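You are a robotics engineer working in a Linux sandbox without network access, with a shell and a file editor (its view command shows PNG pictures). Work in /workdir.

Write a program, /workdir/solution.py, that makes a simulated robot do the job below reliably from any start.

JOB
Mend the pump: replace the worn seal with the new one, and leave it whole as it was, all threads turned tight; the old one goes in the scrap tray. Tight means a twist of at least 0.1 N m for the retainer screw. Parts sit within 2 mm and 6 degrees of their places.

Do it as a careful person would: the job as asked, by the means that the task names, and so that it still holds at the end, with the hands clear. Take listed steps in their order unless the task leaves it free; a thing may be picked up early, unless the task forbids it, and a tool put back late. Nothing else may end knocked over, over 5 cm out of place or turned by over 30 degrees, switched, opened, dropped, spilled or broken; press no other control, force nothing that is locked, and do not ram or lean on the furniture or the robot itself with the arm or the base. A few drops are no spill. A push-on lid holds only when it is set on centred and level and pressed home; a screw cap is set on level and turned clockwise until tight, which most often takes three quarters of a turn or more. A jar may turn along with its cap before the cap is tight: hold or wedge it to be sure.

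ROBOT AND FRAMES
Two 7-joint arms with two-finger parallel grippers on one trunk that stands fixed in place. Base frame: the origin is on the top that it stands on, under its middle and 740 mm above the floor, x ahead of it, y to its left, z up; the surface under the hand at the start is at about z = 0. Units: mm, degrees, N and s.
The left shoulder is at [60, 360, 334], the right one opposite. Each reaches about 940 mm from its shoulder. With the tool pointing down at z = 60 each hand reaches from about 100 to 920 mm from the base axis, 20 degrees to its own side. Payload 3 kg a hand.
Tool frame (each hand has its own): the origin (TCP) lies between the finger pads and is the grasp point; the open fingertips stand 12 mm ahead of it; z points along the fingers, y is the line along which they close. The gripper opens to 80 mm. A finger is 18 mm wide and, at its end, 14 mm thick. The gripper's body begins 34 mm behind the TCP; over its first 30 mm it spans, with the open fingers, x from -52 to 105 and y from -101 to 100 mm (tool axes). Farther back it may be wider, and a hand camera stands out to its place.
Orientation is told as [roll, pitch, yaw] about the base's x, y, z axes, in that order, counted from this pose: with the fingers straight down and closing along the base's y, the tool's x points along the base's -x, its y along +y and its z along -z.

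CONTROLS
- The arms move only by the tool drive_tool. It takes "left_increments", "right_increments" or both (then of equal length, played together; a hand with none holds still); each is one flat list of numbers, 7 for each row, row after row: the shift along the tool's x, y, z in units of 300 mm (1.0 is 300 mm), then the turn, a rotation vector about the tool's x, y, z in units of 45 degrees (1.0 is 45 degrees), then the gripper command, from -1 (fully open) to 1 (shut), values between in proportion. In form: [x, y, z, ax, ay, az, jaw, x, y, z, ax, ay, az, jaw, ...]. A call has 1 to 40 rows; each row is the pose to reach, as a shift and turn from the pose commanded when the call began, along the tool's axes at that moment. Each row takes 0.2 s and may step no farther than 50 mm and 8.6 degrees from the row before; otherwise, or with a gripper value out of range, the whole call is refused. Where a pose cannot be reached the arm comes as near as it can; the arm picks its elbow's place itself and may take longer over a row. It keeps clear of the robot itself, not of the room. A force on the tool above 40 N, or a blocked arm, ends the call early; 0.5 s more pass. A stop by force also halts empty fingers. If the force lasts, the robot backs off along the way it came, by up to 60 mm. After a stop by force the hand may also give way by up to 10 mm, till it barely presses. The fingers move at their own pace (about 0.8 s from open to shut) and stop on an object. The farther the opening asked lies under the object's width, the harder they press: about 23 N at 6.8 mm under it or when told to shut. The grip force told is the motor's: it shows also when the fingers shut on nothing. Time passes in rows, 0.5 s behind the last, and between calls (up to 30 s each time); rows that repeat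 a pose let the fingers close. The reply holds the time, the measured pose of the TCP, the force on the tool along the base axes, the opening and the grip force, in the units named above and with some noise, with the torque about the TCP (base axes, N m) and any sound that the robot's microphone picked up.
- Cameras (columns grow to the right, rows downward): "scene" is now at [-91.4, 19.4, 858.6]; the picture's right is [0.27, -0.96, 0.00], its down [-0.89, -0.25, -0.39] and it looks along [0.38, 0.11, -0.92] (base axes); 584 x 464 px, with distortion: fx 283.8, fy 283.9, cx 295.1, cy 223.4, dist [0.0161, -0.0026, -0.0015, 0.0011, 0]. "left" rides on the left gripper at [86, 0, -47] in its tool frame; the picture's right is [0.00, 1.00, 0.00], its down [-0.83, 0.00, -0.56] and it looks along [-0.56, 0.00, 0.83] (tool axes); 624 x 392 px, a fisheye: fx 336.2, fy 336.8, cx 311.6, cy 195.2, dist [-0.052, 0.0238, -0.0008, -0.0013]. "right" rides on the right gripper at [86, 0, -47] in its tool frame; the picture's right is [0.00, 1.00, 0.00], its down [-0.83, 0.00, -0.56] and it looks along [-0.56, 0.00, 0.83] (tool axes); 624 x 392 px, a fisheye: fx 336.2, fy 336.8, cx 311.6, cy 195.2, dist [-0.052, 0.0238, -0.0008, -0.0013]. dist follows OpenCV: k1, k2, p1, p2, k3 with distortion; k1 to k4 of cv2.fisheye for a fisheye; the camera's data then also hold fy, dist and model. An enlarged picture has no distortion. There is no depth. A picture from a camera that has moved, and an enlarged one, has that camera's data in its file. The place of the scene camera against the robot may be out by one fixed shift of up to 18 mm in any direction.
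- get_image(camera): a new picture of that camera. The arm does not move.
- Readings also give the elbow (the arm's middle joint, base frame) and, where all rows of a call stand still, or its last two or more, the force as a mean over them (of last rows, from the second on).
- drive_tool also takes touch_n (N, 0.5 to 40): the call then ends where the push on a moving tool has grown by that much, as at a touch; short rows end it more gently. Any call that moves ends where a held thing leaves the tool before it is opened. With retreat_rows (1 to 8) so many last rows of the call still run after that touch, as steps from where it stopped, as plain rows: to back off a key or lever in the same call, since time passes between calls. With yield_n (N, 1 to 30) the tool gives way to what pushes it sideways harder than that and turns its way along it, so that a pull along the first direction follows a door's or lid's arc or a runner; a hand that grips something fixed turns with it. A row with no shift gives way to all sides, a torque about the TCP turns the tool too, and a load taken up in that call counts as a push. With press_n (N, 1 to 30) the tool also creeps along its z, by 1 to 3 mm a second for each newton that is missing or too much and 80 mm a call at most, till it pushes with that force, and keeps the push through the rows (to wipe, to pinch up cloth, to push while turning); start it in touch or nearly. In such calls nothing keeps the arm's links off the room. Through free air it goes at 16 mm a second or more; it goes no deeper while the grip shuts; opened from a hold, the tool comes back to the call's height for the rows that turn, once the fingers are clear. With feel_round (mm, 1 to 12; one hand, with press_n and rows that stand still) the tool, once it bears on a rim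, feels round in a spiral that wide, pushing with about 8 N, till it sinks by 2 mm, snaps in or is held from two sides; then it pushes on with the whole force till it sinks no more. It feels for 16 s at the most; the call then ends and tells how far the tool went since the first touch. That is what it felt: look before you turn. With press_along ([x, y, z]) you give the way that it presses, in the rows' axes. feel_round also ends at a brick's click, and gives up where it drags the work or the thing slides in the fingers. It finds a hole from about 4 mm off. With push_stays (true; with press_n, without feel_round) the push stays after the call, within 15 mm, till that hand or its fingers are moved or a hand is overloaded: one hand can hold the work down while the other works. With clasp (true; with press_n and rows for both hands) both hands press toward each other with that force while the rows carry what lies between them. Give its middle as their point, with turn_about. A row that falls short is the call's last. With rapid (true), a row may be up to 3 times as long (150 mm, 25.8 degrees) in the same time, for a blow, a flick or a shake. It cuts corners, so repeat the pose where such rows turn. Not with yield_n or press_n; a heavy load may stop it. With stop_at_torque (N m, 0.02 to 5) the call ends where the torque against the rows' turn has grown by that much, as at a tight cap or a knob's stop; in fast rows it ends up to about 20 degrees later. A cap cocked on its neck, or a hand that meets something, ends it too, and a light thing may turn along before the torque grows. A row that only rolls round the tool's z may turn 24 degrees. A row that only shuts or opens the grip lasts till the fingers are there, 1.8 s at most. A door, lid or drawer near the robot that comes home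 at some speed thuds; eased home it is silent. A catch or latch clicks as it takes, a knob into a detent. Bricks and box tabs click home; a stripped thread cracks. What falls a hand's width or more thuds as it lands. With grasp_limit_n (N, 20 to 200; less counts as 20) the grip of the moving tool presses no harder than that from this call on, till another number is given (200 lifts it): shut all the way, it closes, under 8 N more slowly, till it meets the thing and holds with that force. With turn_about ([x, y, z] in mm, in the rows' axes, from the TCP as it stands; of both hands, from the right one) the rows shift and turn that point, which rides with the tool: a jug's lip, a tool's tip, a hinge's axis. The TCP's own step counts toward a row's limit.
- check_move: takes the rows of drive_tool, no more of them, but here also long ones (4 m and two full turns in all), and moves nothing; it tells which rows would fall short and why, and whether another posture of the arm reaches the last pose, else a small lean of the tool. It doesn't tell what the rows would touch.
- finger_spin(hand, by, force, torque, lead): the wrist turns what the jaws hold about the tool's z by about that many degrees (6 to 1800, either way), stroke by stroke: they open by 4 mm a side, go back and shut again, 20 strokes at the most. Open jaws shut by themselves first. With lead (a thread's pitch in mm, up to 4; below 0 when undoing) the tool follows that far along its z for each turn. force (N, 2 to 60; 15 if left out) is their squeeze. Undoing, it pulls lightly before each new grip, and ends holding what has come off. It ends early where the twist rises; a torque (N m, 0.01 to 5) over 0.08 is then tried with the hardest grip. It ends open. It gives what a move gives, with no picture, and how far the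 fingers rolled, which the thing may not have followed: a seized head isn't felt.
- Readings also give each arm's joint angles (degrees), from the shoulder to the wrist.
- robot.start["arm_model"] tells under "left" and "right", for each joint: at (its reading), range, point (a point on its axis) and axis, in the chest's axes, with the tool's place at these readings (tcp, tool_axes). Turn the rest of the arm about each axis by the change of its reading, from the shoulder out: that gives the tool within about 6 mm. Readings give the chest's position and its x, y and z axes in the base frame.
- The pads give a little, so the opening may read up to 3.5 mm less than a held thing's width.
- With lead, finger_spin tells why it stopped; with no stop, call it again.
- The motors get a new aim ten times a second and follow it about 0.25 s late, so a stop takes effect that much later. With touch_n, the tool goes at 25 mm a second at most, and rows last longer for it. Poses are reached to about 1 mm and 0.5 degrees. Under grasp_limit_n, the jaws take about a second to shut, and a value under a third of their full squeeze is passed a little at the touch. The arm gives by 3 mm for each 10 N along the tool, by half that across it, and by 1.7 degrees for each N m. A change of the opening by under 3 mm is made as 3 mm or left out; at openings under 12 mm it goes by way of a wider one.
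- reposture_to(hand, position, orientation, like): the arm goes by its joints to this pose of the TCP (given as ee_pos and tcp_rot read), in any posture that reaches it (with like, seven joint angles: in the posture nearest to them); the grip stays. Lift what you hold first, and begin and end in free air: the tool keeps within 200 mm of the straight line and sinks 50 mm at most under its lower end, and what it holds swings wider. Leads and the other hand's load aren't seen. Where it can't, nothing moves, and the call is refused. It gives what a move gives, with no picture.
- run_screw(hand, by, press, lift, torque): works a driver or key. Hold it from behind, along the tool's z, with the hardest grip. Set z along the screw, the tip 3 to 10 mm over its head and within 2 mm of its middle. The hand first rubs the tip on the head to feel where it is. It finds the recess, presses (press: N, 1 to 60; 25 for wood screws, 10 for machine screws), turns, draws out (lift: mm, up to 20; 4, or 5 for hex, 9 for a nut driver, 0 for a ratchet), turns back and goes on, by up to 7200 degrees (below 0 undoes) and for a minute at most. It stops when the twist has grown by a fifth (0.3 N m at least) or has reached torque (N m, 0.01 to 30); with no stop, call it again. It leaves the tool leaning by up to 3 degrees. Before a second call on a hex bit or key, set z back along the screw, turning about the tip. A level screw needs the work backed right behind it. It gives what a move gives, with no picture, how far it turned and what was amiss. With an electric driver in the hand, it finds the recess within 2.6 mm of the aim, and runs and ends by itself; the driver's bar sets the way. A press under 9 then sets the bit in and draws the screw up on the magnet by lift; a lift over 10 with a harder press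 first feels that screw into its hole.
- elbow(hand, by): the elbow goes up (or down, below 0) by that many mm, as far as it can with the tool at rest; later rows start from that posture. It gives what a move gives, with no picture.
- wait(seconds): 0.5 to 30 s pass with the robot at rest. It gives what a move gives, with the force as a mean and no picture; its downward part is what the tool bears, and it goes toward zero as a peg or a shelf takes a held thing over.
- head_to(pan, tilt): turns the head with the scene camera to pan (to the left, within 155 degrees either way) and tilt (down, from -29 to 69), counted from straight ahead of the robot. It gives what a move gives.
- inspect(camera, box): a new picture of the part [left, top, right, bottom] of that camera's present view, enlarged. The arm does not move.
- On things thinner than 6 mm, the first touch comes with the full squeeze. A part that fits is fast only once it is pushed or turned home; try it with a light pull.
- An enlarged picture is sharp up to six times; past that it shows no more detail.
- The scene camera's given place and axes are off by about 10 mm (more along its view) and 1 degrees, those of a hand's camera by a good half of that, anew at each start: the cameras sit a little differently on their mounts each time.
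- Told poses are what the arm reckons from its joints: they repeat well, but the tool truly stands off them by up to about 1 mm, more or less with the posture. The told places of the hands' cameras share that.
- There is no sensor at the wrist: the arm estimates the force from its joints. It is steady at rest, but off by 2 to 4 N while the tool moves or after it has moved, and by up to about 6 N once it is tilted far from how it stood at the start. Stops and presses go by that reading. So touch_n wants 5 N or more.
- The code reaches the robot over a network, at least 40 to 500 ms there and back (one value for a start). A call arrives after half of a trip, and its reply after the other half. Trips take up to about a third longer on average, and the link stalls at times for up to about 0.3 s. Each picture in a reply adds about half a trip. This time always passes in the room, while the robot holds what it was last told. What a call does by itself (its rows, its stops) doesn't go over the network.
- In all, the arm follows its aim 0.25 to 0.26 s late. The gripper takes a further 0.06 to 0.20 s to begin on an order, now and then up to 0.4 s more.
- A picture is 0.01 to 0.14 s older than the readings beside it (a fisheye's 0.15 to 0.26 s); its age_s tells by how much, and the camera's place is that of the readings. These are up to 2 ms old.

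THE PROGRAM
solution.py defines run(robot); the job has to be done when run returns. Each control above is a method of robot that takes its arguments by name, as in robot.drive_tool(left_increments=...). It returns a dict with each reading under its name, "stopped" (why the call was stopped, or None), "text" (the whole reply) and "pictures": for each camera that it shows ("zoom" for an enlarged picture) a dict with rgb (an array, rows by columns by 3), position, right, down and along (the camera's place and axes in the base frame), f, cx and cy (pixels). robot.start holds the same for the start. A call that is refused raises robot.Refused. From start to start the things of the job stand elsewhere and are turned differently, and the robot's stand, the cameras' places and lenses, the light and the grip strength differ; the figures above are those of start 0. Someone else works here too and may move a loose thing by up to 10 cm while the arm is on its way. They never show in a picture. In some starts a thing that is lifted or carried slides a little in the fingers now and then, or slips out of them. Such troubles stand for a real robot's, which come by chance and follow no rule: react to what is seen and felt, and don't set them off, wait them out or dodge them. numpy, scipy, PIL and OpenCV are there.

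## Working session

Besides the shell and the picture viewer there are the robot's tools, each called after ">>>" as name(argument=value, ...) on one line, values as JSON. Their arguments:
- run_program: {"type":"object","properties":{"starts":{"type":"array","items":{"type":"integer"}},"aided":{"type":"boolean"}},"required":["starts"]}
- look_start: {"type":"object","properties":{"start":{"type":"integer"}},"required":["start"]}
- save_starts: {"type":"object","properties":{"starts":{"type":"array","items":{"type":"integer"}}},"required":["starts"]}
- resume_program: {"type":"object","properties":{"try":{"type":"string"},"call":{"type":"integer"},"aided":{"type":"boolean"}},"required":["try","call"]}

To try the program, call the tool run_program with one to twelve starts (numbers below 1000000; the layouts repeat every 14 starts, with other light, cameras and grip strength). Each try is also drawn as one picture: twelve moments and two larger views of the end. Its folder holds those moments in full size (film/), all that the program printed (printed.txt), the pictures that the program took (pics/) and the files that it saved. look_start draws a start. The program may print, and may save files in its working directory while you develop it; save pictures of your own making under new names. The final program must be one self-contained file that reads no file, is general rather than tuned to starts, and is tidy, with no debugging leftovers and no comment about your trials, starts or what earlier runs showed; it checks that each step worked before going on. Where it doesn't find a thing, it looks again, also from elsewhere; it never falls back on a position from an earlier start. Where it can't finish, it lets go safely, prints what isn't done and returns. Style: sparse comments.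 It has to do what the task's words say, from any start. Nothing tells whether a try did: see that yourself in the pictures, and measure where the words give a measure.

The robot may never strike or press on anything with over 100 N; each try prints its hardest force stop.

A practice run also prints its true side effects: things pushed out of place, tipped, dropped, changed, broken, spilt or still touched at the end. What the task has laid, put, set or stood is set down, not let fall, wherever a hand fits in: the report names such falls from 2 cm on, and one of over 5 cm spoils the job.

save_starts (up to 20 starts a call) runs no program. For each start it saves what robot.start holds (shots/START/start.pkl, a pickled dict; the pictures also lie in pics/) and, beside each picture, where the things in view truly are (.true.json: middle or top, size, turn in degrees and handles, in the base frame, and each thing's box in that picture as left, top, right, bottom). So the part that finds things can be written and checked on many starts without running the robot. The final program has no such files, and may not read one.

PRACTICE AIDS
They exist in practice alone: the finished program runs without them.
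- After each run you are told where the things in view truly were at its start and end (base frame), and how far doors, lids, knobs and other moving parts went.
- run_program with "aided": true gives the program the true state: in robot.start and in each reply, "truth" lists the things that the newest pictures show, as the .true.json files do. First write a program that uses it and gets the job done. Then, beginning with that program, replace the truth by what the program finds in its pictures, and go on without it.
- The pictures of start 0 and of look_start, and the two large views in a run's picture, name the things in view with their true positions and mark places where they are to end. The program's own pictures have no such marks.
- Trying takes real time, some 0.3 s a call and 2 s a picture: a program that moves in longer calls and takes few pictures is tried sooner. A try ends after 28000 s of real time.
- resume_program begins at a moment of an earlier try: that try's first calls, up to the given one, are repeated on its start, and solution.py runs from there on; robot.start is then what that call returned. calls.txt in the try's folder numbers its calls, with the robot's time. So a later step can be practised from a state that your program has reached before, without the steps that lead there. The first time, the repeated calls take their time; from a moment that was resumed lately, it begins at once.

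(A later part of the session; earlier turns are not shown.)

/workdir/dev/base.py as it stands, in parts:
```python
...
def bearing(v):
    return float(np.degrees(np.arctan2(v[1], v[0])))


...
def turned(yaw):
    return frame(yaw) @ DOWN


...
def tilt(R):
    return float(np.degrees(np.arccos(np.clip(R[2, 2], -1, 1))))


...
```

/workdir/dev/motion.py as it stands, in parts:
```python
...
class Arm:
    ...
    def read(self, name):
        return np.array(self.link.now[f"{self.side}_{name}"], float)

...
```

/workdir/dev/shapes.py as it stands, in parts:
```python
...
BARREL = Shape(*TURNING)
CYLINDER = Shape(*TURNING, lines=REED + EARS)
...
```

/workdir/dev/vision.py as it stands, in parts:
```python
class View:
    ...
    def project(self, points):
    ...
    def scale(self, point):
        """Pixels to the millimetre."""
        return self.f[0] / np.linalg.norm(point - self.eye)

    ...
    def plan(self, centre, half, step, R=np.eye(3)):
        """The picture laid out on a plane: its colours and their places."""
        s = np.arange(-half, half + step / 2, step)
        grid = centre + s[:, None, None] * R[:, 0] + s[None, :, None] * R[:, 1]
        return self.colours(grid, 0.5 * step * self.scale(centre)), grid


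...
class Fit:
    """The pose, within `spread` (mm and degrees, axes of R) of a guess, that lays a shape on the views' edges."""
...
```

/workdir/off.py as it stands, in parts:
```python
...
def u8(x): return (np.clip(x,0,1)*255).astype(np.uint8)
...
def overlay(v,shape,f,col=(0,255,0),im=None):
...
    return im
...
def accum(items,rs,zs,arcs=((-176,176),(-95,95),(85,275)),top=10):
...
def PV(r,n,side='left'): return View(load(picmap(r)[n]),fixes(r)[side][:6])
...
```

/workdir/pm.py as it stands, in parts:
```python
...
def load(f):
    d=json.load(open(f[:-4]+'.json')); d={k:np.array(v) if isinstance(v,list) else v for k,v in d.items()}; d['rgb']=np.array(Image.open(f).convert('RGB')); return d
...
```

```bash
cd /workdir; cat lg.py nt.sh pm.py off.py; ls runs/023_start3; grep -n "place\|!!!" runs/023_start3/log.txt | sed -n 1,80p
```

```text
import sys,re,os
d=sys.argv[1]; rng=[tuple(map(int,r.split('-'))) for r in sys.argv[2].split(',')]
keep=sys.argv[3].split(',') if len(sys.argv)>3 else ['zzz']
n=0
for l in open(f'/workdir/runs/{d}/log.txt'):
    l=l.rstrip()
    m=re.match(r'(\d+) ',l)
    if m: n=int(m.group(1))
    if not any(a<=n<=b for a,b in rng) or l.startswith('....'): continue
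    if re.match(r'\d+ (inspect|get_image)',l): l=l[:len(m.group(1))+4]
    if l.startswith('      T:'):
        it=[x for x in l[9:].split('; ') if any(k in x for k in keep)]
        if not it: continue
        l='  T: '+'; '.join(it)
    l=re.sub(r'stopped in row (\d+) \(.*? hand\): (the force on the tool )?',r'STOP\1 ',l)
    l=l.replace('changed by as much as was asked','touch'); l=re.sub(r'; the commanded pose.*?( \[|$)',r'\1',l)
    l=re.sub(r'(left|right) hand out of reach, approached as far as the arm can','OOR',l)
    if 'Q' not in os.environ: l=re.sub(r' q \[.*?\]','',l); l=re.sub(r' Tz \S+','',l)
    l=l.replace('.0,',',').replace('.0]',']').replace(', ',',').replace('drive ','').replace("'",'').replace(' tilt 0','')
    print(re.sub(' +',' ',l).replace('[ ','[')[:260])
#!/bin/bash
# nt.sh runprefix pattern
for d in /workdir/runs/$1*; do echo -n "${d##*_start}: "; grep -E "^   (>>|fit)" $d/log.txt | grep -E -- "$2" | sed 's/^   >>//; s/^   fit/f/; s/ tilt 0//; s/  */ /g; s/\[ /[/g; s/ \]/]/g' | tr '\n' '|'; echo; done
import sys,glob,re,json,numpy as np
from PIL import Image
from mont import mont
def picmap(r):
    ns=[int(m.group(1)) for l in open(f'/workdir/runs/{r}/log.txt') for m in [re.match(r'(\d+) (inspect|get_image) (left|right|scene)',l)] if m]
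    fs=sorted(glob.glob(f'/workdir/runs/{r}/pics/*.png'),key=lambda f:int(f.split('/')[-1].split('_')[0]))
    return dict(zip(ns,fs[len(fs)-len(ns):]))
def load(f):
    d=json.load(open(f[:-4]+'.json')); d={k:np.array(v) if isinstance(v,list) else v for k,v in d.items()}; d['rgb']=np.array(Image.open(f).convert('RGB')); return d
if __name__=='__main__':
    fs=[]
    for a in sys.argv[3:]:
        r,ns=a.split(':'); m=picmap(r); fs+=[m[int(n)][9:] for n in ns.split(',')]
    mont(fs,'pics/m.png',int(sys.argv[1]),float(sys.argv[2]))
import pickle
exec(open('/workdir/dev/base.py').read()); exec(open('/workdir/dev/motion.py').read())
class Rb: start=pickle.load(open('/workdir/shots/0/start.pkl','rb'))
link=Link(Rb); L,Rt=Arm(link,'left'),Arm(link,'right')
np.set_printoptions(suppress=True,precision=1,linewidth=150)
exec(open('/workdir/dev/vision.py').read())
from mont import mont
def shots(r): return pickle.load(open(f'/workdir/runs/{r}/shots.pkl','rb'))
def u8(x): return (np.clip(x,0,1)*255).astype(np.uint8)
def TT(s,name):
    t=s['truth'][name]; return vec(*(t.get('centre') or t['top']))
R12=[f'012_start{k}' for k in (0,1,2,7,11,12)]
FIX=pickle.load(open('/workdir/dev/fix.pkl','rb'))
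def VW(r,s): return View(s['pic'],FIX[r,s['side']][:6])
exec(open('/workdir/dev/shapes.py').read())
def overlay(v,shape,f,col=(0,255,0),im=None):
    im=u8(np.sqrt(v.rgb)).copy() if im is None else im; P,_=shape.visible(f.R.T@(v.eye-f.p))
    for u in v.project(f.p+P@f.R.T): cv2.circle(im,tuple(int(round(a)) for a in np.clip(u,-9999,9999)),1,col,-1)
    return im
from scipy.ndimage import maximum_filter
def accum(items,rs,zs,arcs=((-176,176),(-95,95),(85,275)),top=10):
    for arc in arcs:
        A=0
        for v,p,R in items:
            fld=cv2.GaussianBlur(edge_field(v.blurred(1.2)),(0,0),1.2)*3
            a=np.radians(bearing(R.T@(v.eye-p))+np.linspace(*arc,48))
            d=np.c_[np.cos(a),np.sin(a),0*a]@R.T; t=np.c_[-np.sin(a),np.cos(a),0*a]@R.T
            P=p+rs[None,:,None,None]*d+zs[:,None,None,None]*R[:,2]
            uv=v.project(P); w=v.project(P+t*.1)-uv; db=2*np.arctan2(w[...,0],-w[...,1])
            m=sample(fld,uv); A=A+(m[...,0]*np.cos(db)+m[...,1]*np.sin(db)).mean(-1)/len(items)
        pk=sorted(np.argwhere(A==maximum_filter(A,5)),key=lambda p:-A[tuple(p)])[:top]
        print(arc,len(items),' '.join(f'({rs[j]:.2f},{zs[i]:.1f}){A[i,j]:.2f}' for i,j in pk))
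from pm import picmap,load
import re,glob
def fixes(r): return {m.group(1):np.array(eval(m.group(2))) for m in re.finditer(r'cal (\w+) (\[.*?\])',open(f'/workdir/runs/{r}/log.txt').read())}
def PV(r,n,side='left'): return View(load(picmap(r)[n]),fixes(r)[side][:6])
def SV(s): return View(s['pic'],s['fix'])
def pairs():
    P={}
    for k in (0,1,3,4,5,6):
        S=[s for s in shots(f'021_start{k}') if s['tag']=='pair']
        for a,b in zip(S[::2],S[1::2]): P[k,a['name']]=([SV(a),SV(b)],a['truth'][a['name']])
    return P
calls.txt
film
film.png
fits.pkl
log.txt
pics
printed.txt
solution.py
58:   >>45 !!! INJECT edge [ 17.  -8. 200.]
61:   >>46 !!! dropped cylinder [223.9 -58.  199.4]
63:   >>47 !!! search cylinder
69:   >>51 place [ 186. -117.   23.]
81:   >>62 !!! found cylinder [ 184.7 -112.5   30.6] 163 0.45 103 ([186.0, -112.0, 30.0], 163)
122:   >>86 !!! hand-over True [-0.1 -0.3 -0.4] [-0.9 -2.3  2.2] ([451.0, -4.0, 353.0], 97) [449.9  -5.8 352.9]
148:   >>103 !!! search cylinder
153:   >>107 place [ 432. -171.   23.]
160:   >>113 !!! found cylinder [ 430. -173.   25.] 0 0.64 292 ([430.0, -171.0, 24.0], 0)
287:   >>185 !!! INJECT edge [ 51.  -6. 200.]
290:   >>186 !!! dropped retainer [245.  -48.6 200.1]
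292:   >>187 !!! search retainer
297:   >>191 place [288. -47.  20.]
304:   >>197 !!! found retainer [288.3 -48.4   8.4] 178 0.91 145 ([289.0, -47.0, 8.0], 180)
385:   >>245 !!! hand-over True [-0.5 -0.5 -0.4] [-1.2 -3.2  3.4] ([453.0, -13.0, 351.0], 96) [451.5 -14.9 351.3]
413:   >>263 !!! search retainer
418:   >>267 place [338. -59.  20.]
425:   >>273 !!! found retainer [339.8 -62.    8. ] 0 1.05 139 ([341.0, -60.0, 8.0], 0)
467:   >>298 !!! INJECT edge [ 14.  -4. 201.]
470:   >>299 !!! dropped worn seal [207.4 -46.9 205.3]
473:   >>300 !!! search worn seal
478:   >>304 place [366. -85.  21.]
485:   >>310 !!! found worn seal [363.3 -82.3  11.5] 160 0.91 100 ([364.0, -81.0, 11.0], 159)
559:   >>358 !!! INJECT edge [ 39. -11. 209.]
562:   >>359 !!! dropped new seal [210.2 -47.4 203.6]
564:   >>360 !!! search new seal
571:   >>366 place [272. -77.  21.]
578:   >>372 !!! found new seal [269.5 -77.   10.9] 162 0.86 96 ([270.0, -76.0, 10.0], 162)
614:   >>396 !!! hand-over True [-0.4 -0.5  0.5] [-3.5 -2.8  5.5] ([451.0, -11.0, 351.0], 94) [449.3 -10.3 349.7]
641:   >>413 !!! search new seal
646:   >>417 place [452. -37.  21.]
653:   >>423 !!! found new seal [443.9 -41.4   5.5] 4 0.76 134 ([444.0, -40.0, 4.0], 0)
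702:   >>451 !!! INJECT edge [  7.  -1. 200.]
705:   >>452 !!! dropped retainer [185.1 -41.4 200. ]
707:   >>453 !!! search retainer
714:   >>459 place [372.  -5.  20.]
721:   >>465 place [ 258. -257.   20.]
731:   >>474 place [230. 109.  20.]
743:   >>484 place [119. -10.  20.]
749:   >>489 place [190. -31. 130.]
765:   >>504 place [ 156. -165.   20.]
779:   >>515 place [ 240. -267.   20.]
783:   >>516 place [157. 187.  20.]
795:   >>525 place [139. 139.  20.]
802:   >>531 place [417. 264.  20.]
816:   >>543 place [507. 554.  20.]
831:   >>556 place [429. 435.  20.]
839:   >>562 !!! found retainer [195.6 -42.  144.3] 10 0.75 80 ([180.0, 101.0, 147.0], 9)
847:   >>568 !!! search retainer
854:   >>574 place [218. -67.  20.]
865:   >>584 place [ 104. -213.   20.]
866:   >>584 place [   6. -223.   20.]
867:   >>584 place [ 247. -266.   20.]
873:   >>587 place [232.  80.  20.]
885:   >>597 place [190. -31. 130.]
899:   >>610 place [112.  61.  20.]
909:   >>619 place [-30. -55.  20.]
916:   >>623 place [168. 209.  20.]
928:   >>634 place [417. 262.  20.]
939:   >>643 place [583. 581.  20.]
952:   >>655 place [509. 438.  20.]
```

```bash
cd /workdir; Q=1 python3 lg.py 023_start3 489-562 pump,motor | cut -c1-220
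```

```text
489 ins
 >>489 place [190. -31. 130.]
490 l 953.4 [320.3,-81,229.5] [0.2,24.9,-11.2] F [0.5,0.9,0.8] Tz 0.14 g 79.9 0.1 q [57,11,-3,118,18,71,34]
491 l 957.9 [319.1,-81.3,230.2] [-0.1,24.9,-131.6] F [-0.4,0.4,-1.3] Tz 0.14 g 79.9 0.2 q [59,7,8,125,-27,62,-50]
492 check_move every row is in reach
493 l 959.8 [182.7,-113.2,250.7] [0.3,25.3,-131.4] F [0,0,-0.1] Tz 0.16 g 79.9 0.0 q [66,5,16,124,-22,70,-38]
494 ins
495 l 961.6 [319.9,-81.5,229.4] [0.1,25.2,-131.4] F [-0.7,0.5,0.1] Tz 0.0 g 79.9 0.1 q [64,7,2,125,-26,62,-50]
496 l 966.2 [319.8,-80.6,230.4] [-0.2,24.9,-1.9] F [0.6,0.3,-0.2] Tz -0.02 g 79.9 0.1 q [56,10,-3,121,22,67,40]
497 check_move every row is in reach
498 l 968.1 [216.6,6.5,250.7] [-0.1,24.9,-1.7] F [1.3,0.3,-0.6] Tz 0.2 g 79.9 0.1 q [61,-13,-3,145,22,64,44]
499 ins
500 l 979.0 [320.3,-81.4,229.6] [0,25.1,-1.8] F [0.4,0.8,-0.2] Tz 0.27 g 79.9 0.0 q [58,10,-5,120,22,68,40]
501 l 984.4 [338.5,-81.1,212.6] [15.6,1.6,-163.3] F [0.6,-0.3,-0.5] Tz 0.04 g 79.9 0.1 q [52,1,6,143,7,21,-112]
502 l 987.4 [319.1,-81,229.9] [0,29.8,120.1] F [0.8,0,-0.8] Tz -0.11 g 79.9 0.0 q [55,-3,5,152,4,1,-183]
503 l 989.2 [209.9,-70.7,330.5] [0,29.9,120.2] F [0.6,1.5,-0.2] Tz -0.06 g 79.9 0.0 q [61,-27,11,157,-3,20,-165]
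504 get
 >>504 place [156. -165. 20.]
505 check_move left hand would fall short: row 1,2,3,4 (row 1: the arm would meet the other arm; short by 4.0 mm and 0.0 degrees; no clear posture reaches the last pose from here; it does with the tool turned by
 >>505 refused [142. -192. 201.] [0. 25. 120.]
506 check_move left hand would fall short: row 1,2,3,4 (row 1: the arm would meet the other arm; short by 34.0 mm and 1.0 degrees; no clear posture reaches the last pose from here; it does with the tool turned by
 >>506 refused [142. -192. 261.] [0. 25. 120.]
507 l 991.4 [319.6,-82.3,229.4] [0,30,120] F [-0.8,0.1,0.1] Tz 0.05 g 79.9 0.0 q [62,-3,-2,152,2,1,-182]
508 l 996.6 [335.3,-82.4,211.1] [-10.5,-0.1,-77.4] F [0.6,0,-0.4] Tz 0.05 g 79.9 0.1 q [56,7,-1,129,13,49,-31]
509 l 999.4 [319.9,-81.1,229.5] [0,25.1,-9.9] F [0.2,1.1,0.9] Tz 0.06 g 79.9 0.1 q [57,11,-3,118,19,70,34]
510 check_move every row is in reach
511 l 1001.5 [228.2,-252,201.9] [-0.2,24.9,-10.1] F [0.3,0.9,1.5] Tz 0.14 g 79.9 0.1 q [68,30,1,95,22,70,49]
512 ins
513 check_move every row is in reach
514 l 1003.3 [178.2,-165.1,201.6] [-0.1,25.1,-9.4] F [1.2,-0.3,1.1] Tz 0.15 g 79.9 0.1 q [68,14,3,119,24,61,47]
515 ins
 >>515 place [240. -267. 20.]
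516 check_move left hand would fall short: row 1,2,3,4 (row 1: the arm would meet the other arm; short by 67.0 mm and 1.0 degrees; no clear posture reaches the last pose from here; it does with the tool turned by
 >>516 refused [334. -346. 201.] [-0. 25. -4.]
 >>516 refused [334. -346. 261.] [-0. 25. -4.]
 >>516 place [157. 187. 20.]
517 check_move every row is in reach
518 l 1011.6 [242.1,196.1,201.9] [-0.1,24.7,9.2] F [-0.6,-4.6,0.8] Tz 0.19 g 79.4 0.0 q [46,-33,-16,169,9,62,37]
519 ins
520 l 1014.1 [320,-80.7,228.3] [0.3,24.7,8.9] F [1.5,0.1,0.5] Tz 0.17 g 79.9 0.0 q [58,8,-5,124,25,63,47]
521 l 1019.2 [377.7,244,319.3] [0.2,24.8,-129.8] F [1,-0.3,0] Tz 0.04 g 79.9 0.0 q [52,-42,-19,158,-41,67,-74]
522 repos l 1020.6 [377.2,244,319.5] [0.1,24.7,-129.8] F [1.9,-0.3,1] Tz 0.08 g 79.9 0.1 q [31,-40,0,160,-28,60,-84]
523 l 1021.6 [370.9,247,319.7] [0.4,25.2,-129.6] F [0.5,0.5,-0.3] Tz -0.07 g 79.9 0.1 q [31,-42,0,161,-29,60,-84]
524 l 1022.6 [370.1,247.2,320.4] [-0.4,24.9,-130.5] F [0.9,-0.2,-0.5] Tz 0.0 g 79.9 0.0 q [31,-42,0,161,-28,61,-85] {touch_n: 14}
525 get
 >>525 place [139. 139. 20.]
526 l 1023.6 [379.2,243.8,319] [-0.5,24.9,-130.4] F [-0.4,0.6,1] Tz -0.02 g 79.9 0.0 q [31,-40,0,160,-29,60,-85]
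527 l 1028.5 [318.9,-81.2,231.1] [0,24.9,-0.4] F [-0.1,1,0] Tz 0.17 g 79.9 0.1 q [35,10,19,121,18,66,44]
528 repos l 1029.8 [318.8,-81.5,231.3] [0,24.8,-0.5] F [-0.4,0.7,0.7] Tz 0.17 g 79.9 0.0 q [53,9,0,121,21,67,41]
529 check_move every row is in reach
530 l 1032.1 [206.1,127,260.4] [0,24.8,-0.2] F [1.6,0.3,-0.5] Tz 0.22 g 79.9 0.0 q [48,-34,-1,161,18,72,38]
531 ins
 >>531 place [417. 264. 20.]
532 l 1034.2 [319.7,-81.4,229.9] [0.2,25,-0.3] F [-0.4,1.8,-0.1] Tz 0.19 g 79.9 0.0 q [50,10,3,121,21,67,42]
533 l 1039.1 [385.3,265.5,319.5] [0.2,24.7,-124.9] F [-0.3,0,0.8] Tz 0.13 g 79.9 0.0 q [42,-41,-13,158,-37,65,-76]
534 repos l 1040.3 [385.2,265.2,319.6] [0.1,24.7,-124.9] F [0.9,0.4,-0.5] Tz 0.12 g 79.9 0.0 q [27,-40,0,159,-28,60,-83]
535 check_move every row is in reach
536 l 1042.0 [460.5,242.5,299.8] [0.2,25,-125.2] F [0.5,0.1,-0.6] Tz -0.01 g 79.9 0.1 q [25,-22,-1,149,-32,52,-81]
537 l 1045.3 [460.4,242.1,247.6] [1.5,25.1,-124.7] F [-1.6,-0.2,3.7] Tz 0.03 g 79.9 0.1 q [23,-17,0,153,-37,43,-75] {touch_n: 14} STOP14 touch
538 l 1046.9 [386.5,263.3,320.7] [-0.1,25,-125.1] F [0.7,0.3,0.1] Tz 0.05 g 79.9 0.0 q [27,-40,0,159,-29,60,-83]
539 l 1049.2 [379.6,476.2,319.5] [-0.2,25,-90.1] F [1.9,0.4,0.2] Tz 0.24 g 79.9 0.1 q [5,-41,-13,159,-37,64,-77]
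540 repos l 1050.3 [379.6,475.9,319] [-0.3,25,-90.2] F [0.1,0.3,-0.4] Tz 0.19 g 79.9 0.0 q [-8,-40,-1,159,-29,60,-84]
541 l 1051.3 [370.5,473.2,320.4] [-0.2,25,-90.2] F [0.2,-0.3,-0.3] Tz 0.17 g 79.9 0.1 q [-8,-42,-1,161,-29,61,-84]
542 l 1052.3 [369.4,472.5,320.1] [0.3,25.3,-90] F [-0.1,-0.7,0.6] Tz 0.16 g 79.9 0.1 q [-8,-43,0,161,-29,61,-84] {touch_n: 14}
543 get
 >>543 place [507. 554. 20.]
544 l 1053.3 [379.6,476.9,319.5] [0.2,25.2,-90] F [1.1,1.4,0.9] Tz 0.08 g 79.9 0.1 q [-8,-40,-1,160,-30,60,-84]
545 l 1054.4 [376.2,484.2,320.8] [-0.1,24.7,-86.5] F [0.5,-0.5,1.4] Tz 0.23 g 79.9 0.1 q [-9,-39,-1,159,-29,61,-82]
546 check_move every row is in reach
547 l 1055.3 [377.2,484.6,319.4] [-0.1,24.8,-86.5] F [0.4,-0.4,0.8] Tz 0.18 g 79.9 0.0 q [-9,-39,-1,159,-29,61,-82]
548 l 1056.4 [376.3,484.4,320.6] [0.4,25,-86.3] F [0.2,0.1,0.1] Tz 0.2 g 79.9 0.1 q [-9,-40,-1,159,-29,61,-82]
549 l 1058.6 [565.8,559.6,298.8] [-0.4,25.1,-86.5] F [0,0.1,0.5] Tz -0.05 g 79.9 0.0 q [-11,0,-4,126,-31,53,-83]
550 l 1062.2 [566.5,558.9,240.5] [-0.1,24,-86.2] F [1.9,-0.9,0.9] Tz 0.17 g 79.9 0.1 q [-12,5,-4,129,-33,46,-79] {touch_n: 14} STOP15 touch
551 l 1064.4 [374.2,484.6,317.5] [0.3,24.9,-86.6] F [0.6,0.4,-0.9] Tz 0.17 g 79.9 0.0 q [-8,-40,-2,160,-30,60,-82]
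552 l 1066.5 [254.4,638.6,320.4] [-0.4,25.3,-55.1] F [0.1,0.3,0.3] Tz 0.21 g 79.9 0.1 q [-28,-41,-14,158,-38,66,-76]
553 repos l 1067.7 [254.6,638.4,320] [-0.5,25.3,-55.2] F [0.9,0.4,-0.3] Tz 0.3 g 79.9 0.1 q [-42,-40,-1,159,-30,61,-84]
554 l 1068.6 [249.5,630.6,319.8] [0.1,25.2,-55] F [0.7,1.5,0.1] Tz 0.17 g 79.9 0.0 q [-42,-42,-1,161,-30,61,-83]
555 l 1069.6 [248.5,630.5,321] [0,24.7,-55] F [0.1,0.1,0.9] Tz 0.2 g 79.9 0.0 q [-42,-42,-2,161,-29,61,-84] {touch_n: 14}
556 get
 >>556 place [429. 435. 20.]
557 l 1070.7 [254.6,638.7,319.2] [-0.1,24.7,-55] F [-0.5,-0.1,-0.8] Tz 0.16 g 79.9 0.1 q [-42,-40,-2,160,-30,60,-84]
558 l 1073.1 [395.7,418,319.5] [0.1,25.3,-98.1] F [0.3,1.3,0.1] Tz 0.19 g 79.9 0.0 q [-13,-41,14,160,-19,57,-90]
559 repos l 1074.4 [395.7,418.2,319.5] [0.2,25.3,-98] F [0,0.2,-0.1] Tz 0.16 g 79.9 0.0 q [2,-39,0,159,-30,60,-82]
560 check_move every row is in reach
561 l 1076.1 [482.4,432.7,299.8] [-0.1,25.2,-98.5] F [1.1,0.6,-0.2] Tz 0.11 g 79.9 0.1 q [0,-20,-2,147,-32,53,-80]
562 l 1078.8 [484,432.2,261.5] [0.9,25.3,-98.1] F [-1.4,1.9,3.7] Tz 0.14 g 79.9 0.1 q [-1,-16,-2,150,-36,46,-76] {touch_n: 14} STOP11 touch
 >>562 !!! found retainer [195.6 -42. 144.3] 10 0.75 80 ([180,101,147],9)
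```

View /workdir/start0/pics/000_scene.png

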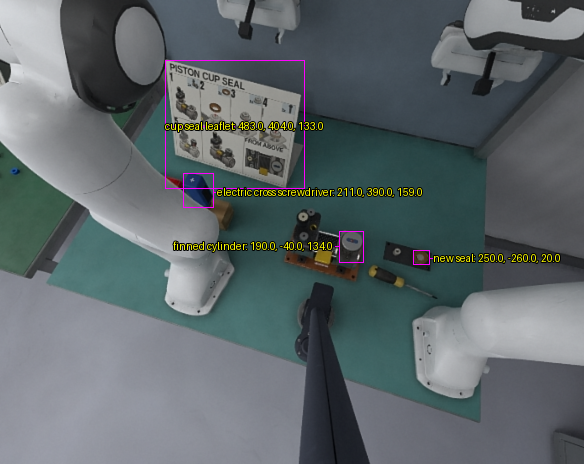

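```bash
cd /workdir; grep -n "place\|!!!" runs/023_start0/log.txt | sed -n 1,14p; grep -n "place\|!!!" runs/023_start2/log.txt | sed -n 1,14p; python3 - <<E
import pickle,numpy as np
exec(open('dev/base.py').read())
for r in (0,2):
    F=pickle.load(open(f'runs/023_start{r}/fits.pkl','rb'))
    ns=sorted({f['n'] for f in F})[:8]
    for n in ns:
        fs=sorted([f for f in F if f['n']==n],key=lambda f:-f['score'])
        print(r,n,[(f['shape'],(f['fp']+f['fR'][:,2]*24).round().tolist(),round(tilt(f['fR'])),round(f['score'],2)) for f in fs[:2]+[f for f in fs if f['shape']=='CYLINDER'][:1]])
E
```

```text
61:   >>45 !!! INJECT edge [ 21. -11. 200.]
64:   >>46 !!! dropped cylinder [215.8 -53.1 200.6]
67:   >>47 !!! search cylinder
73:   >>51 place [ 319. -118.   23.]
80:   >>57 place [199. 154.  23.]
94:   >>67 place [235. 112.  23.]
107:   >>78 place [150. -20.  23.]
113:   >>83 place [ 261. -250.   23.]
123:   >>92 place [191. -30. 146.]
134:   >>102 !!! found cylinder [187.6  24.  103.2] 113 0.45 116 ([312.0, -109.0, 29.0], 90)
58:   >>45 !!! INJECT edge [ 13.  -7. 200.]
61:   >>46 !!! dropped cylinder [ 213.5 -102.5  200.5]
63:   >>47 !!! search cylinder
69:   >>51 place [ 260. -168.   23.]
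76:   >>57 !!! found cylinder [ 246.2 -165.    34.7] 111 0.44 115 ([246.0, -165.0, 33.0], 113)
83:   >>62 !!! search cylinder
88:   >>66 place [ 260. -170.   23.]
95:   >>72 place [ 176. -266.   23.]
107:   >>82 place [ 46. 134.  23.]
108:   >>82 place [146. -69.  23.]
112:   >>85 place [ 260. -298.   23.]
115:   >>85 place [190. -80. 146.]
126:   >>95 !!! found cylinder [187.2 -32.  102.8] 76 0.53 222 ([246.0, -165.0, 33.0], 113)
0 36 [('CYLINDER', [191.0, -40.0, 134.0], 0, 0.76), ('CYLINDER', [191.0, -40.0, 134.0], 0, 0.76)]
0 38 [('CYLINDER', [191.0, -40.0, 134.0], 0, 0.75), ('CYLINDER', [191.0, -40.0, 134.0], 0, 0.75)]
0 57 [('BARREL', [312.0, -108.0, 26.0], 90, 0.43), ('BARREL', [312.0, -108.0, 26.0], 89, 0.42), ('CYLINDER', [312.0, -108.0, 26.0], 90, 0.37)]
0 67 [('BARREL', [191.0, 122.0, 49.0], 79, 0.27), ('BARREL', [194.0, 123.0, 50.0], 81, 0.24)]
0 78 [('BARREL', [230.0, 103.0, 0.0], 3, 0.2), ('BARREL', [230.0, 104.0, -2.0], 176, 0.2)]
0 92 [('BARREL', [252.0, -269.0, 3.0], 4, 0.36), ('BARREL', [253.0, -271.0, 13.0], 177, 0.34)]
0 102 [('BARREL', [198.0, -34.0, 116.0], 12, 0.49), ('BARREL', [189.0, 25.0, 106.0], 111, 0.48), ('CYLINDER', [188.0, 24.0, 103.0], 113, 0.45)]
2 36 [('CYLINDER', [190.0, -90.0, 134.0], 0, 0.74), ('CYLINDER', [190.0, -90.0, 134.0], 0, 0.74)]
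2 38 [('CYLINDER', [190.0, -90.0, 134.0], 0, 0.75), ('CYLINDER', [190.0, -90.0, 134.0], 0, 0.75)]
2 57 [('BARREL', [246.0, -164.0, 31.0], 111, 0.56), ('BARREL', [246.0, -164.0, 31.0], 111, 0.56), ('CYLINDER', [246.0, -164.0, 31.0], 111, 0.44)]
2 62 [('CYLINDER', [245.0, -165.0, 33.0], 111, 0.32), ('CYLINDER', [245.0, -165.0, 33.0], 111, 0.32)]
2 72 [('BARREL', [246.0, -164.0, 32.0], 111, 0.53), ('BARREL', [246.0, -164.0, 31.0], 111, 0.53), ('CYLINDER', [246.0, -164.0, 32.0], 111, 0.41)]
2 82 [('BARREL', [189.0, -240.0, 6.0], 94, 0.2), ('BARREL', [190.0, -244.0, 21.0], 75, 0.2)]
2 95 [('CYLINDER', [187.0, -32.0, 103.0], 76, 0.53), ('CYLINDER', [187.0, -32.0, 103.0], 82, 0.52), ('CYLINDER', [187.0, -32.0, 103.0], 76, 0.53)]
```

```bash
cd /workdir; python3 lg.py 023_start0 51-57 | cut -c1-100;  python3 - <<E
exec(open('off.py').read())
from PIL import Image
ims=[]
for r,ns,nf in ((0,(54,57),57),(2,(54,57),57),(2,(62,),62),(2,(95,),95)):
    F=pickle.load(open(f'runs/023_start{r}/fits.pkl','rb'))
    f=max([f for f in F if f['n']==nf and f['shape']=='CYLINDER'],key=lambda f:f['score'])
    class X: p=f['fp']; R=f['fR']
    for n in ns:
        v=PV(f'023_start{r}',n); ims.append(cv2.resize(overlay(v,CYLINDER,X),(520,520)))
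Image.fromarray(np.vstack([np.hstack(ims[:3]),np.hstack(ims[3:])])).save('pics/m.png')
E
```

```text
51 get
 >>51 place [319. -118. 23.]
52 check_move every row is in reach
53 l 91.3 [328.9,-177,203.5] [0.1,24.9,-171.1] F [0.9,-0.1,-0.2] g 79.7 0.1
54 ins
55 check_move every row is in reach
56 l 93.8 [254.1,-110.8,204.6] [-0.2,24.9,-171.7] F [0.3,-0.6,-0.4] g 79.7 0.1
57 ins
 >>57 place [199. 154. 23.]
 >>57 refused [186. 146. 264.] [0. 25. -166.]
```

View /workdir/pics/m.png

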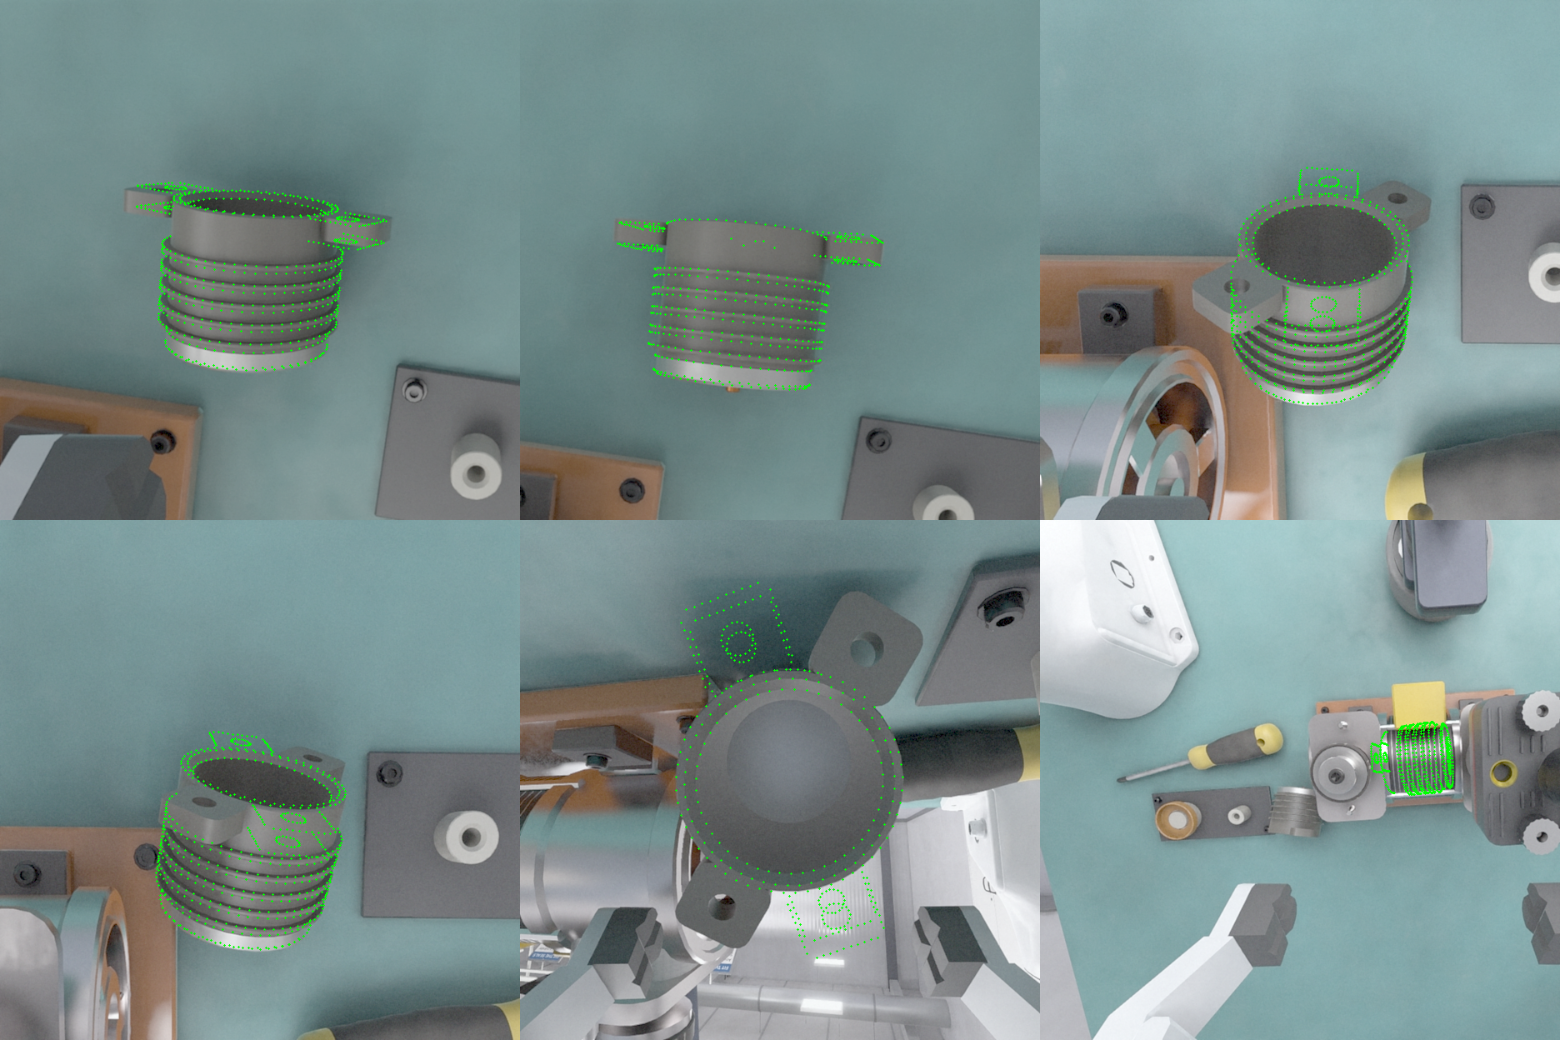

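```bash
cd /workdir; python3 - <<E
exec(open('off.py').read())
import time
for r,ns in ((0,(54,57)),(2,(54,57))):
    F=pickle.load(open(f'runs/023_start{r}/fits.pkl','rb'))
    f=max([f for f in F if f['n']==57 and f['shape']=='BARREL'],key=lambda f:f['score'])
    vs=[PV(f'023_start{r}',n) for n in ns]
    t=time.time()
    for spin in range(0,180,30):
        g=Fit(vs,CYLINDER,f['fp'],[0,0,0,0,0,16],f['fR']@turned(spin),24)
        h=Fit(vs,CYLINDER,g.p,[2,2,2,3,3,3],g.R,24)
        print(r,spin,round(bearing(f['fR'].T@g.R[:,0])),round(g.score,3),round(g.evidence),round(h.score,3),round(h.evidence))
    print(time.time()-t)
for r in (1,3):
    F=pickle.load(open(f'runs/023_start{r}/fits.pkl','rb'))
    from collections import Counter
    for n,c in Counter(f['n'] for f in F).items():
        if c>=16:
            f=max([f for f in F if f['n']==n],key=lambda f:f['score']); print(r,n,f['shape'],f['fp'].round(),round(tilt(f['fR'])),round(f['score'],2))
E
```

```text
0 0 -1 0.341 -10 0.34 -11
0 30 32 0.333 -19 0.335 -17
0 60 62 0.315 -42 0.316 -41
0 90 92 0.359 12 0.361 14
0 120 111 0.37 24 0.382 39
0 150 146 0.333 -18 0.327 -26
3.3120386600494385
2 0 -1 0.435 107 0.435 106
2 30 23 0.421 92 0.436 110
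2 60 58 0.411 80 0.411 81
2 90 89 0.397 61 0.395 59
2 120 121 0.415 82 0.413 80
2 150 149 0.441 114 0.438 111
3.4987454414367676
1 57 BARREL [ 295. -119.   49.] 180 0.67
1 79 BARREL [369. -45.  49.] 179 0.63
1 105 BARREL [370. -45.  49.] 180 0.64
1 154 BARREL [ 429. -168.    1.] 0 0.77
1 247 RETAINER [267. -54.  18.] 148 0.96
3 62 BARREL [ 185. -119.   52.] 161 0.5
3 113 BARREL [ 429. -173.   -0.] 1 0.72
3 197 RETAINER [288. -48.  15.] 179 0.92
3 273 RETAINER [340. -62.   1.] 0 1.05
3 310 SEAL [364. -83.  16.] 160 0.91
3 372 SEAL [271. -77.  14.] 163 0.86
3 423 SEAL [444. -41.   2.] 178 0.84
3 465 RETAINER [373.  -1.  -1.] 115 0.23
3 474 RETAINER [ 249. -259.   15.] 155 0.53
3 484 RETAINER [203. 127.  -8.] 95 0.45
3 499 RETAINER [197. -42. 136.] 10 0.75
3 515 RETAINER [ 192. -174.   32.] 111 0.34
3 584 RETAINER [254. -47.  39.] 85 0.39
3 597 RETAINER [251.  70.  29.] 96 0.36
3 605 RETAINER [238.  12. 152.] 85 0.32
3 619 RETAINER [130.  49.   2.] 82 0.4
```

```bash
cd /workdir; python3 - <<E
exec(open('off.py').read())
from PIL import Image
ims=[]
for r,ns,sp in ((0,(54,57),111),(2,(54,57,62),149)):
    F=pickle.load(open(f'runs/023_start{r}/fits.pkl','rb'))
    f=max([f for f in F if f['n']==57 and f['shape']=='BARREL'],key=lambda f:f['score'])
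    class X: p=f['fp']; R=f['fR']@turned(sp)
    for n in ns:
        v=PV(f'023_start{r}',n); u,w=v.project(X.p).astype(int); h=int(55*v.scale(X.p))
        e=(np.linalg.norm(v.field,axis=-1)[...,None]*[255,0,0]).astype(np.uint8)
        im=overlay(v,CYLINDER,X,im=np.maximum(u8(np.sqrt(v.rgb)),e))
        ims.append(cv2.resize(im[max(w-h,0):w+h,max(u-h,0):u+h],(560,560)))
v=PV('023_start2',36); F=[f for f in F if f['n']==36][0]
class X: p=F['fp']; R=F['fR']
ims.append(cv2.resize(overlay(v,CYLINDER,X),(560,560)))
Image.fromarray(np.vstack([np.hstack(ims[:3]),np.hstack(ims[3:])])).save('pics/m.png')
E
```

```text
(no output)
```

View /workdir/pics/m.png

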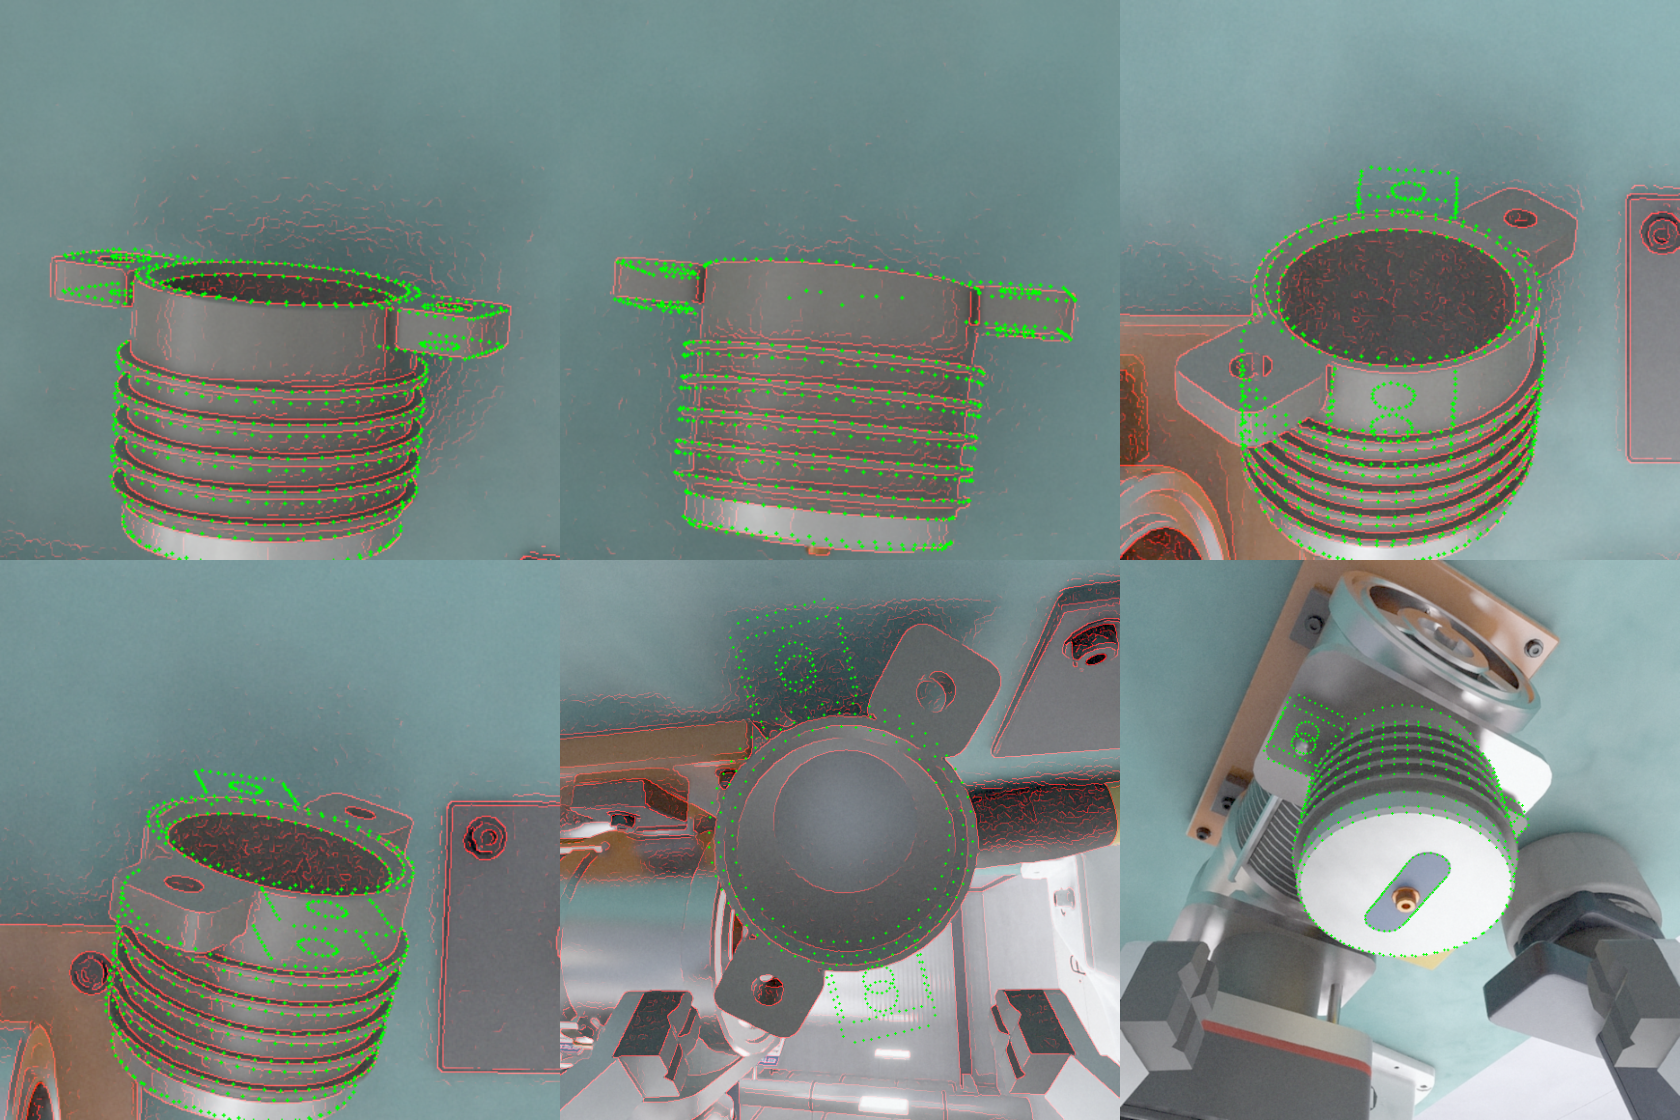

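```bash
cd /workdir; python3 - <<E
exec(open('off.py').read())
from PIL import Image
r=2
F=pickle.load(open(f'runs/023_start{r}/fits.pkl','rb'))
f=max([f for f in F if f['n']==57 and f['shape']=='BARREL'],key=lambda f:f['score'])
vs=[PV(f'023_start{r}',n) for n in (54,57,62)]
g=Fit(vs,BARREL,f['fp'],[2,2,2,3,3],f['fR'],24); print(g.p,g.score)
ims=[]
for v in vs:
    rgb,grid=v.plan(g.p,50,0.2,g.R@turned(10))
    im=u8(np.sqrt(rgb)).copy()
    for k in range(0,501,50): im[k,::3]=(255,255,0); im[::3,k]=(255,255,0)
    ims.append(im)
Image.fromarray(np.hstack(ims)).save('pics/m.png')
items=[(v,g.p,g.R) for v in vs[:2]]
accum(items,np.arange(20,31,.1),np.arange(-2,50,.1),arcs=((-60,60),),top=16)
r=0
F=pickle.load(open(f'runs/023_start{r}/fits.pkl','rb'))
f=max([f for f in F if f['n']==57 and f['shape']=='BARREL'],key=lambda f:f['score'])
accum([(PV('023_start0',n),f['fp'],f['fR']) for n in (54,57)],np.arange(20,31,.1),np.arange(-2,50,.1),arcs=((-70,70),),top=18)
E
```

```text
[ 267.  -169.5   42.2] 0.6096186485911577Traceback (most recent call last):
  File "<stdin>", line 16, in <module>
  File "<string>", line 30, in accum
  File "<string>", line 56, in sample
cv2.error: OpenCV(4.12.0) /io/opencv/modules/imgproc/src/imgwarp.cpp:1713: error: (-215:Assertion failed) dst.cols < SHRT_MAX && dst.rows < SHRT_MAX && src.cols < SHRT_MAX && src.rows < SHRT_MAX in function 'remap'
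```

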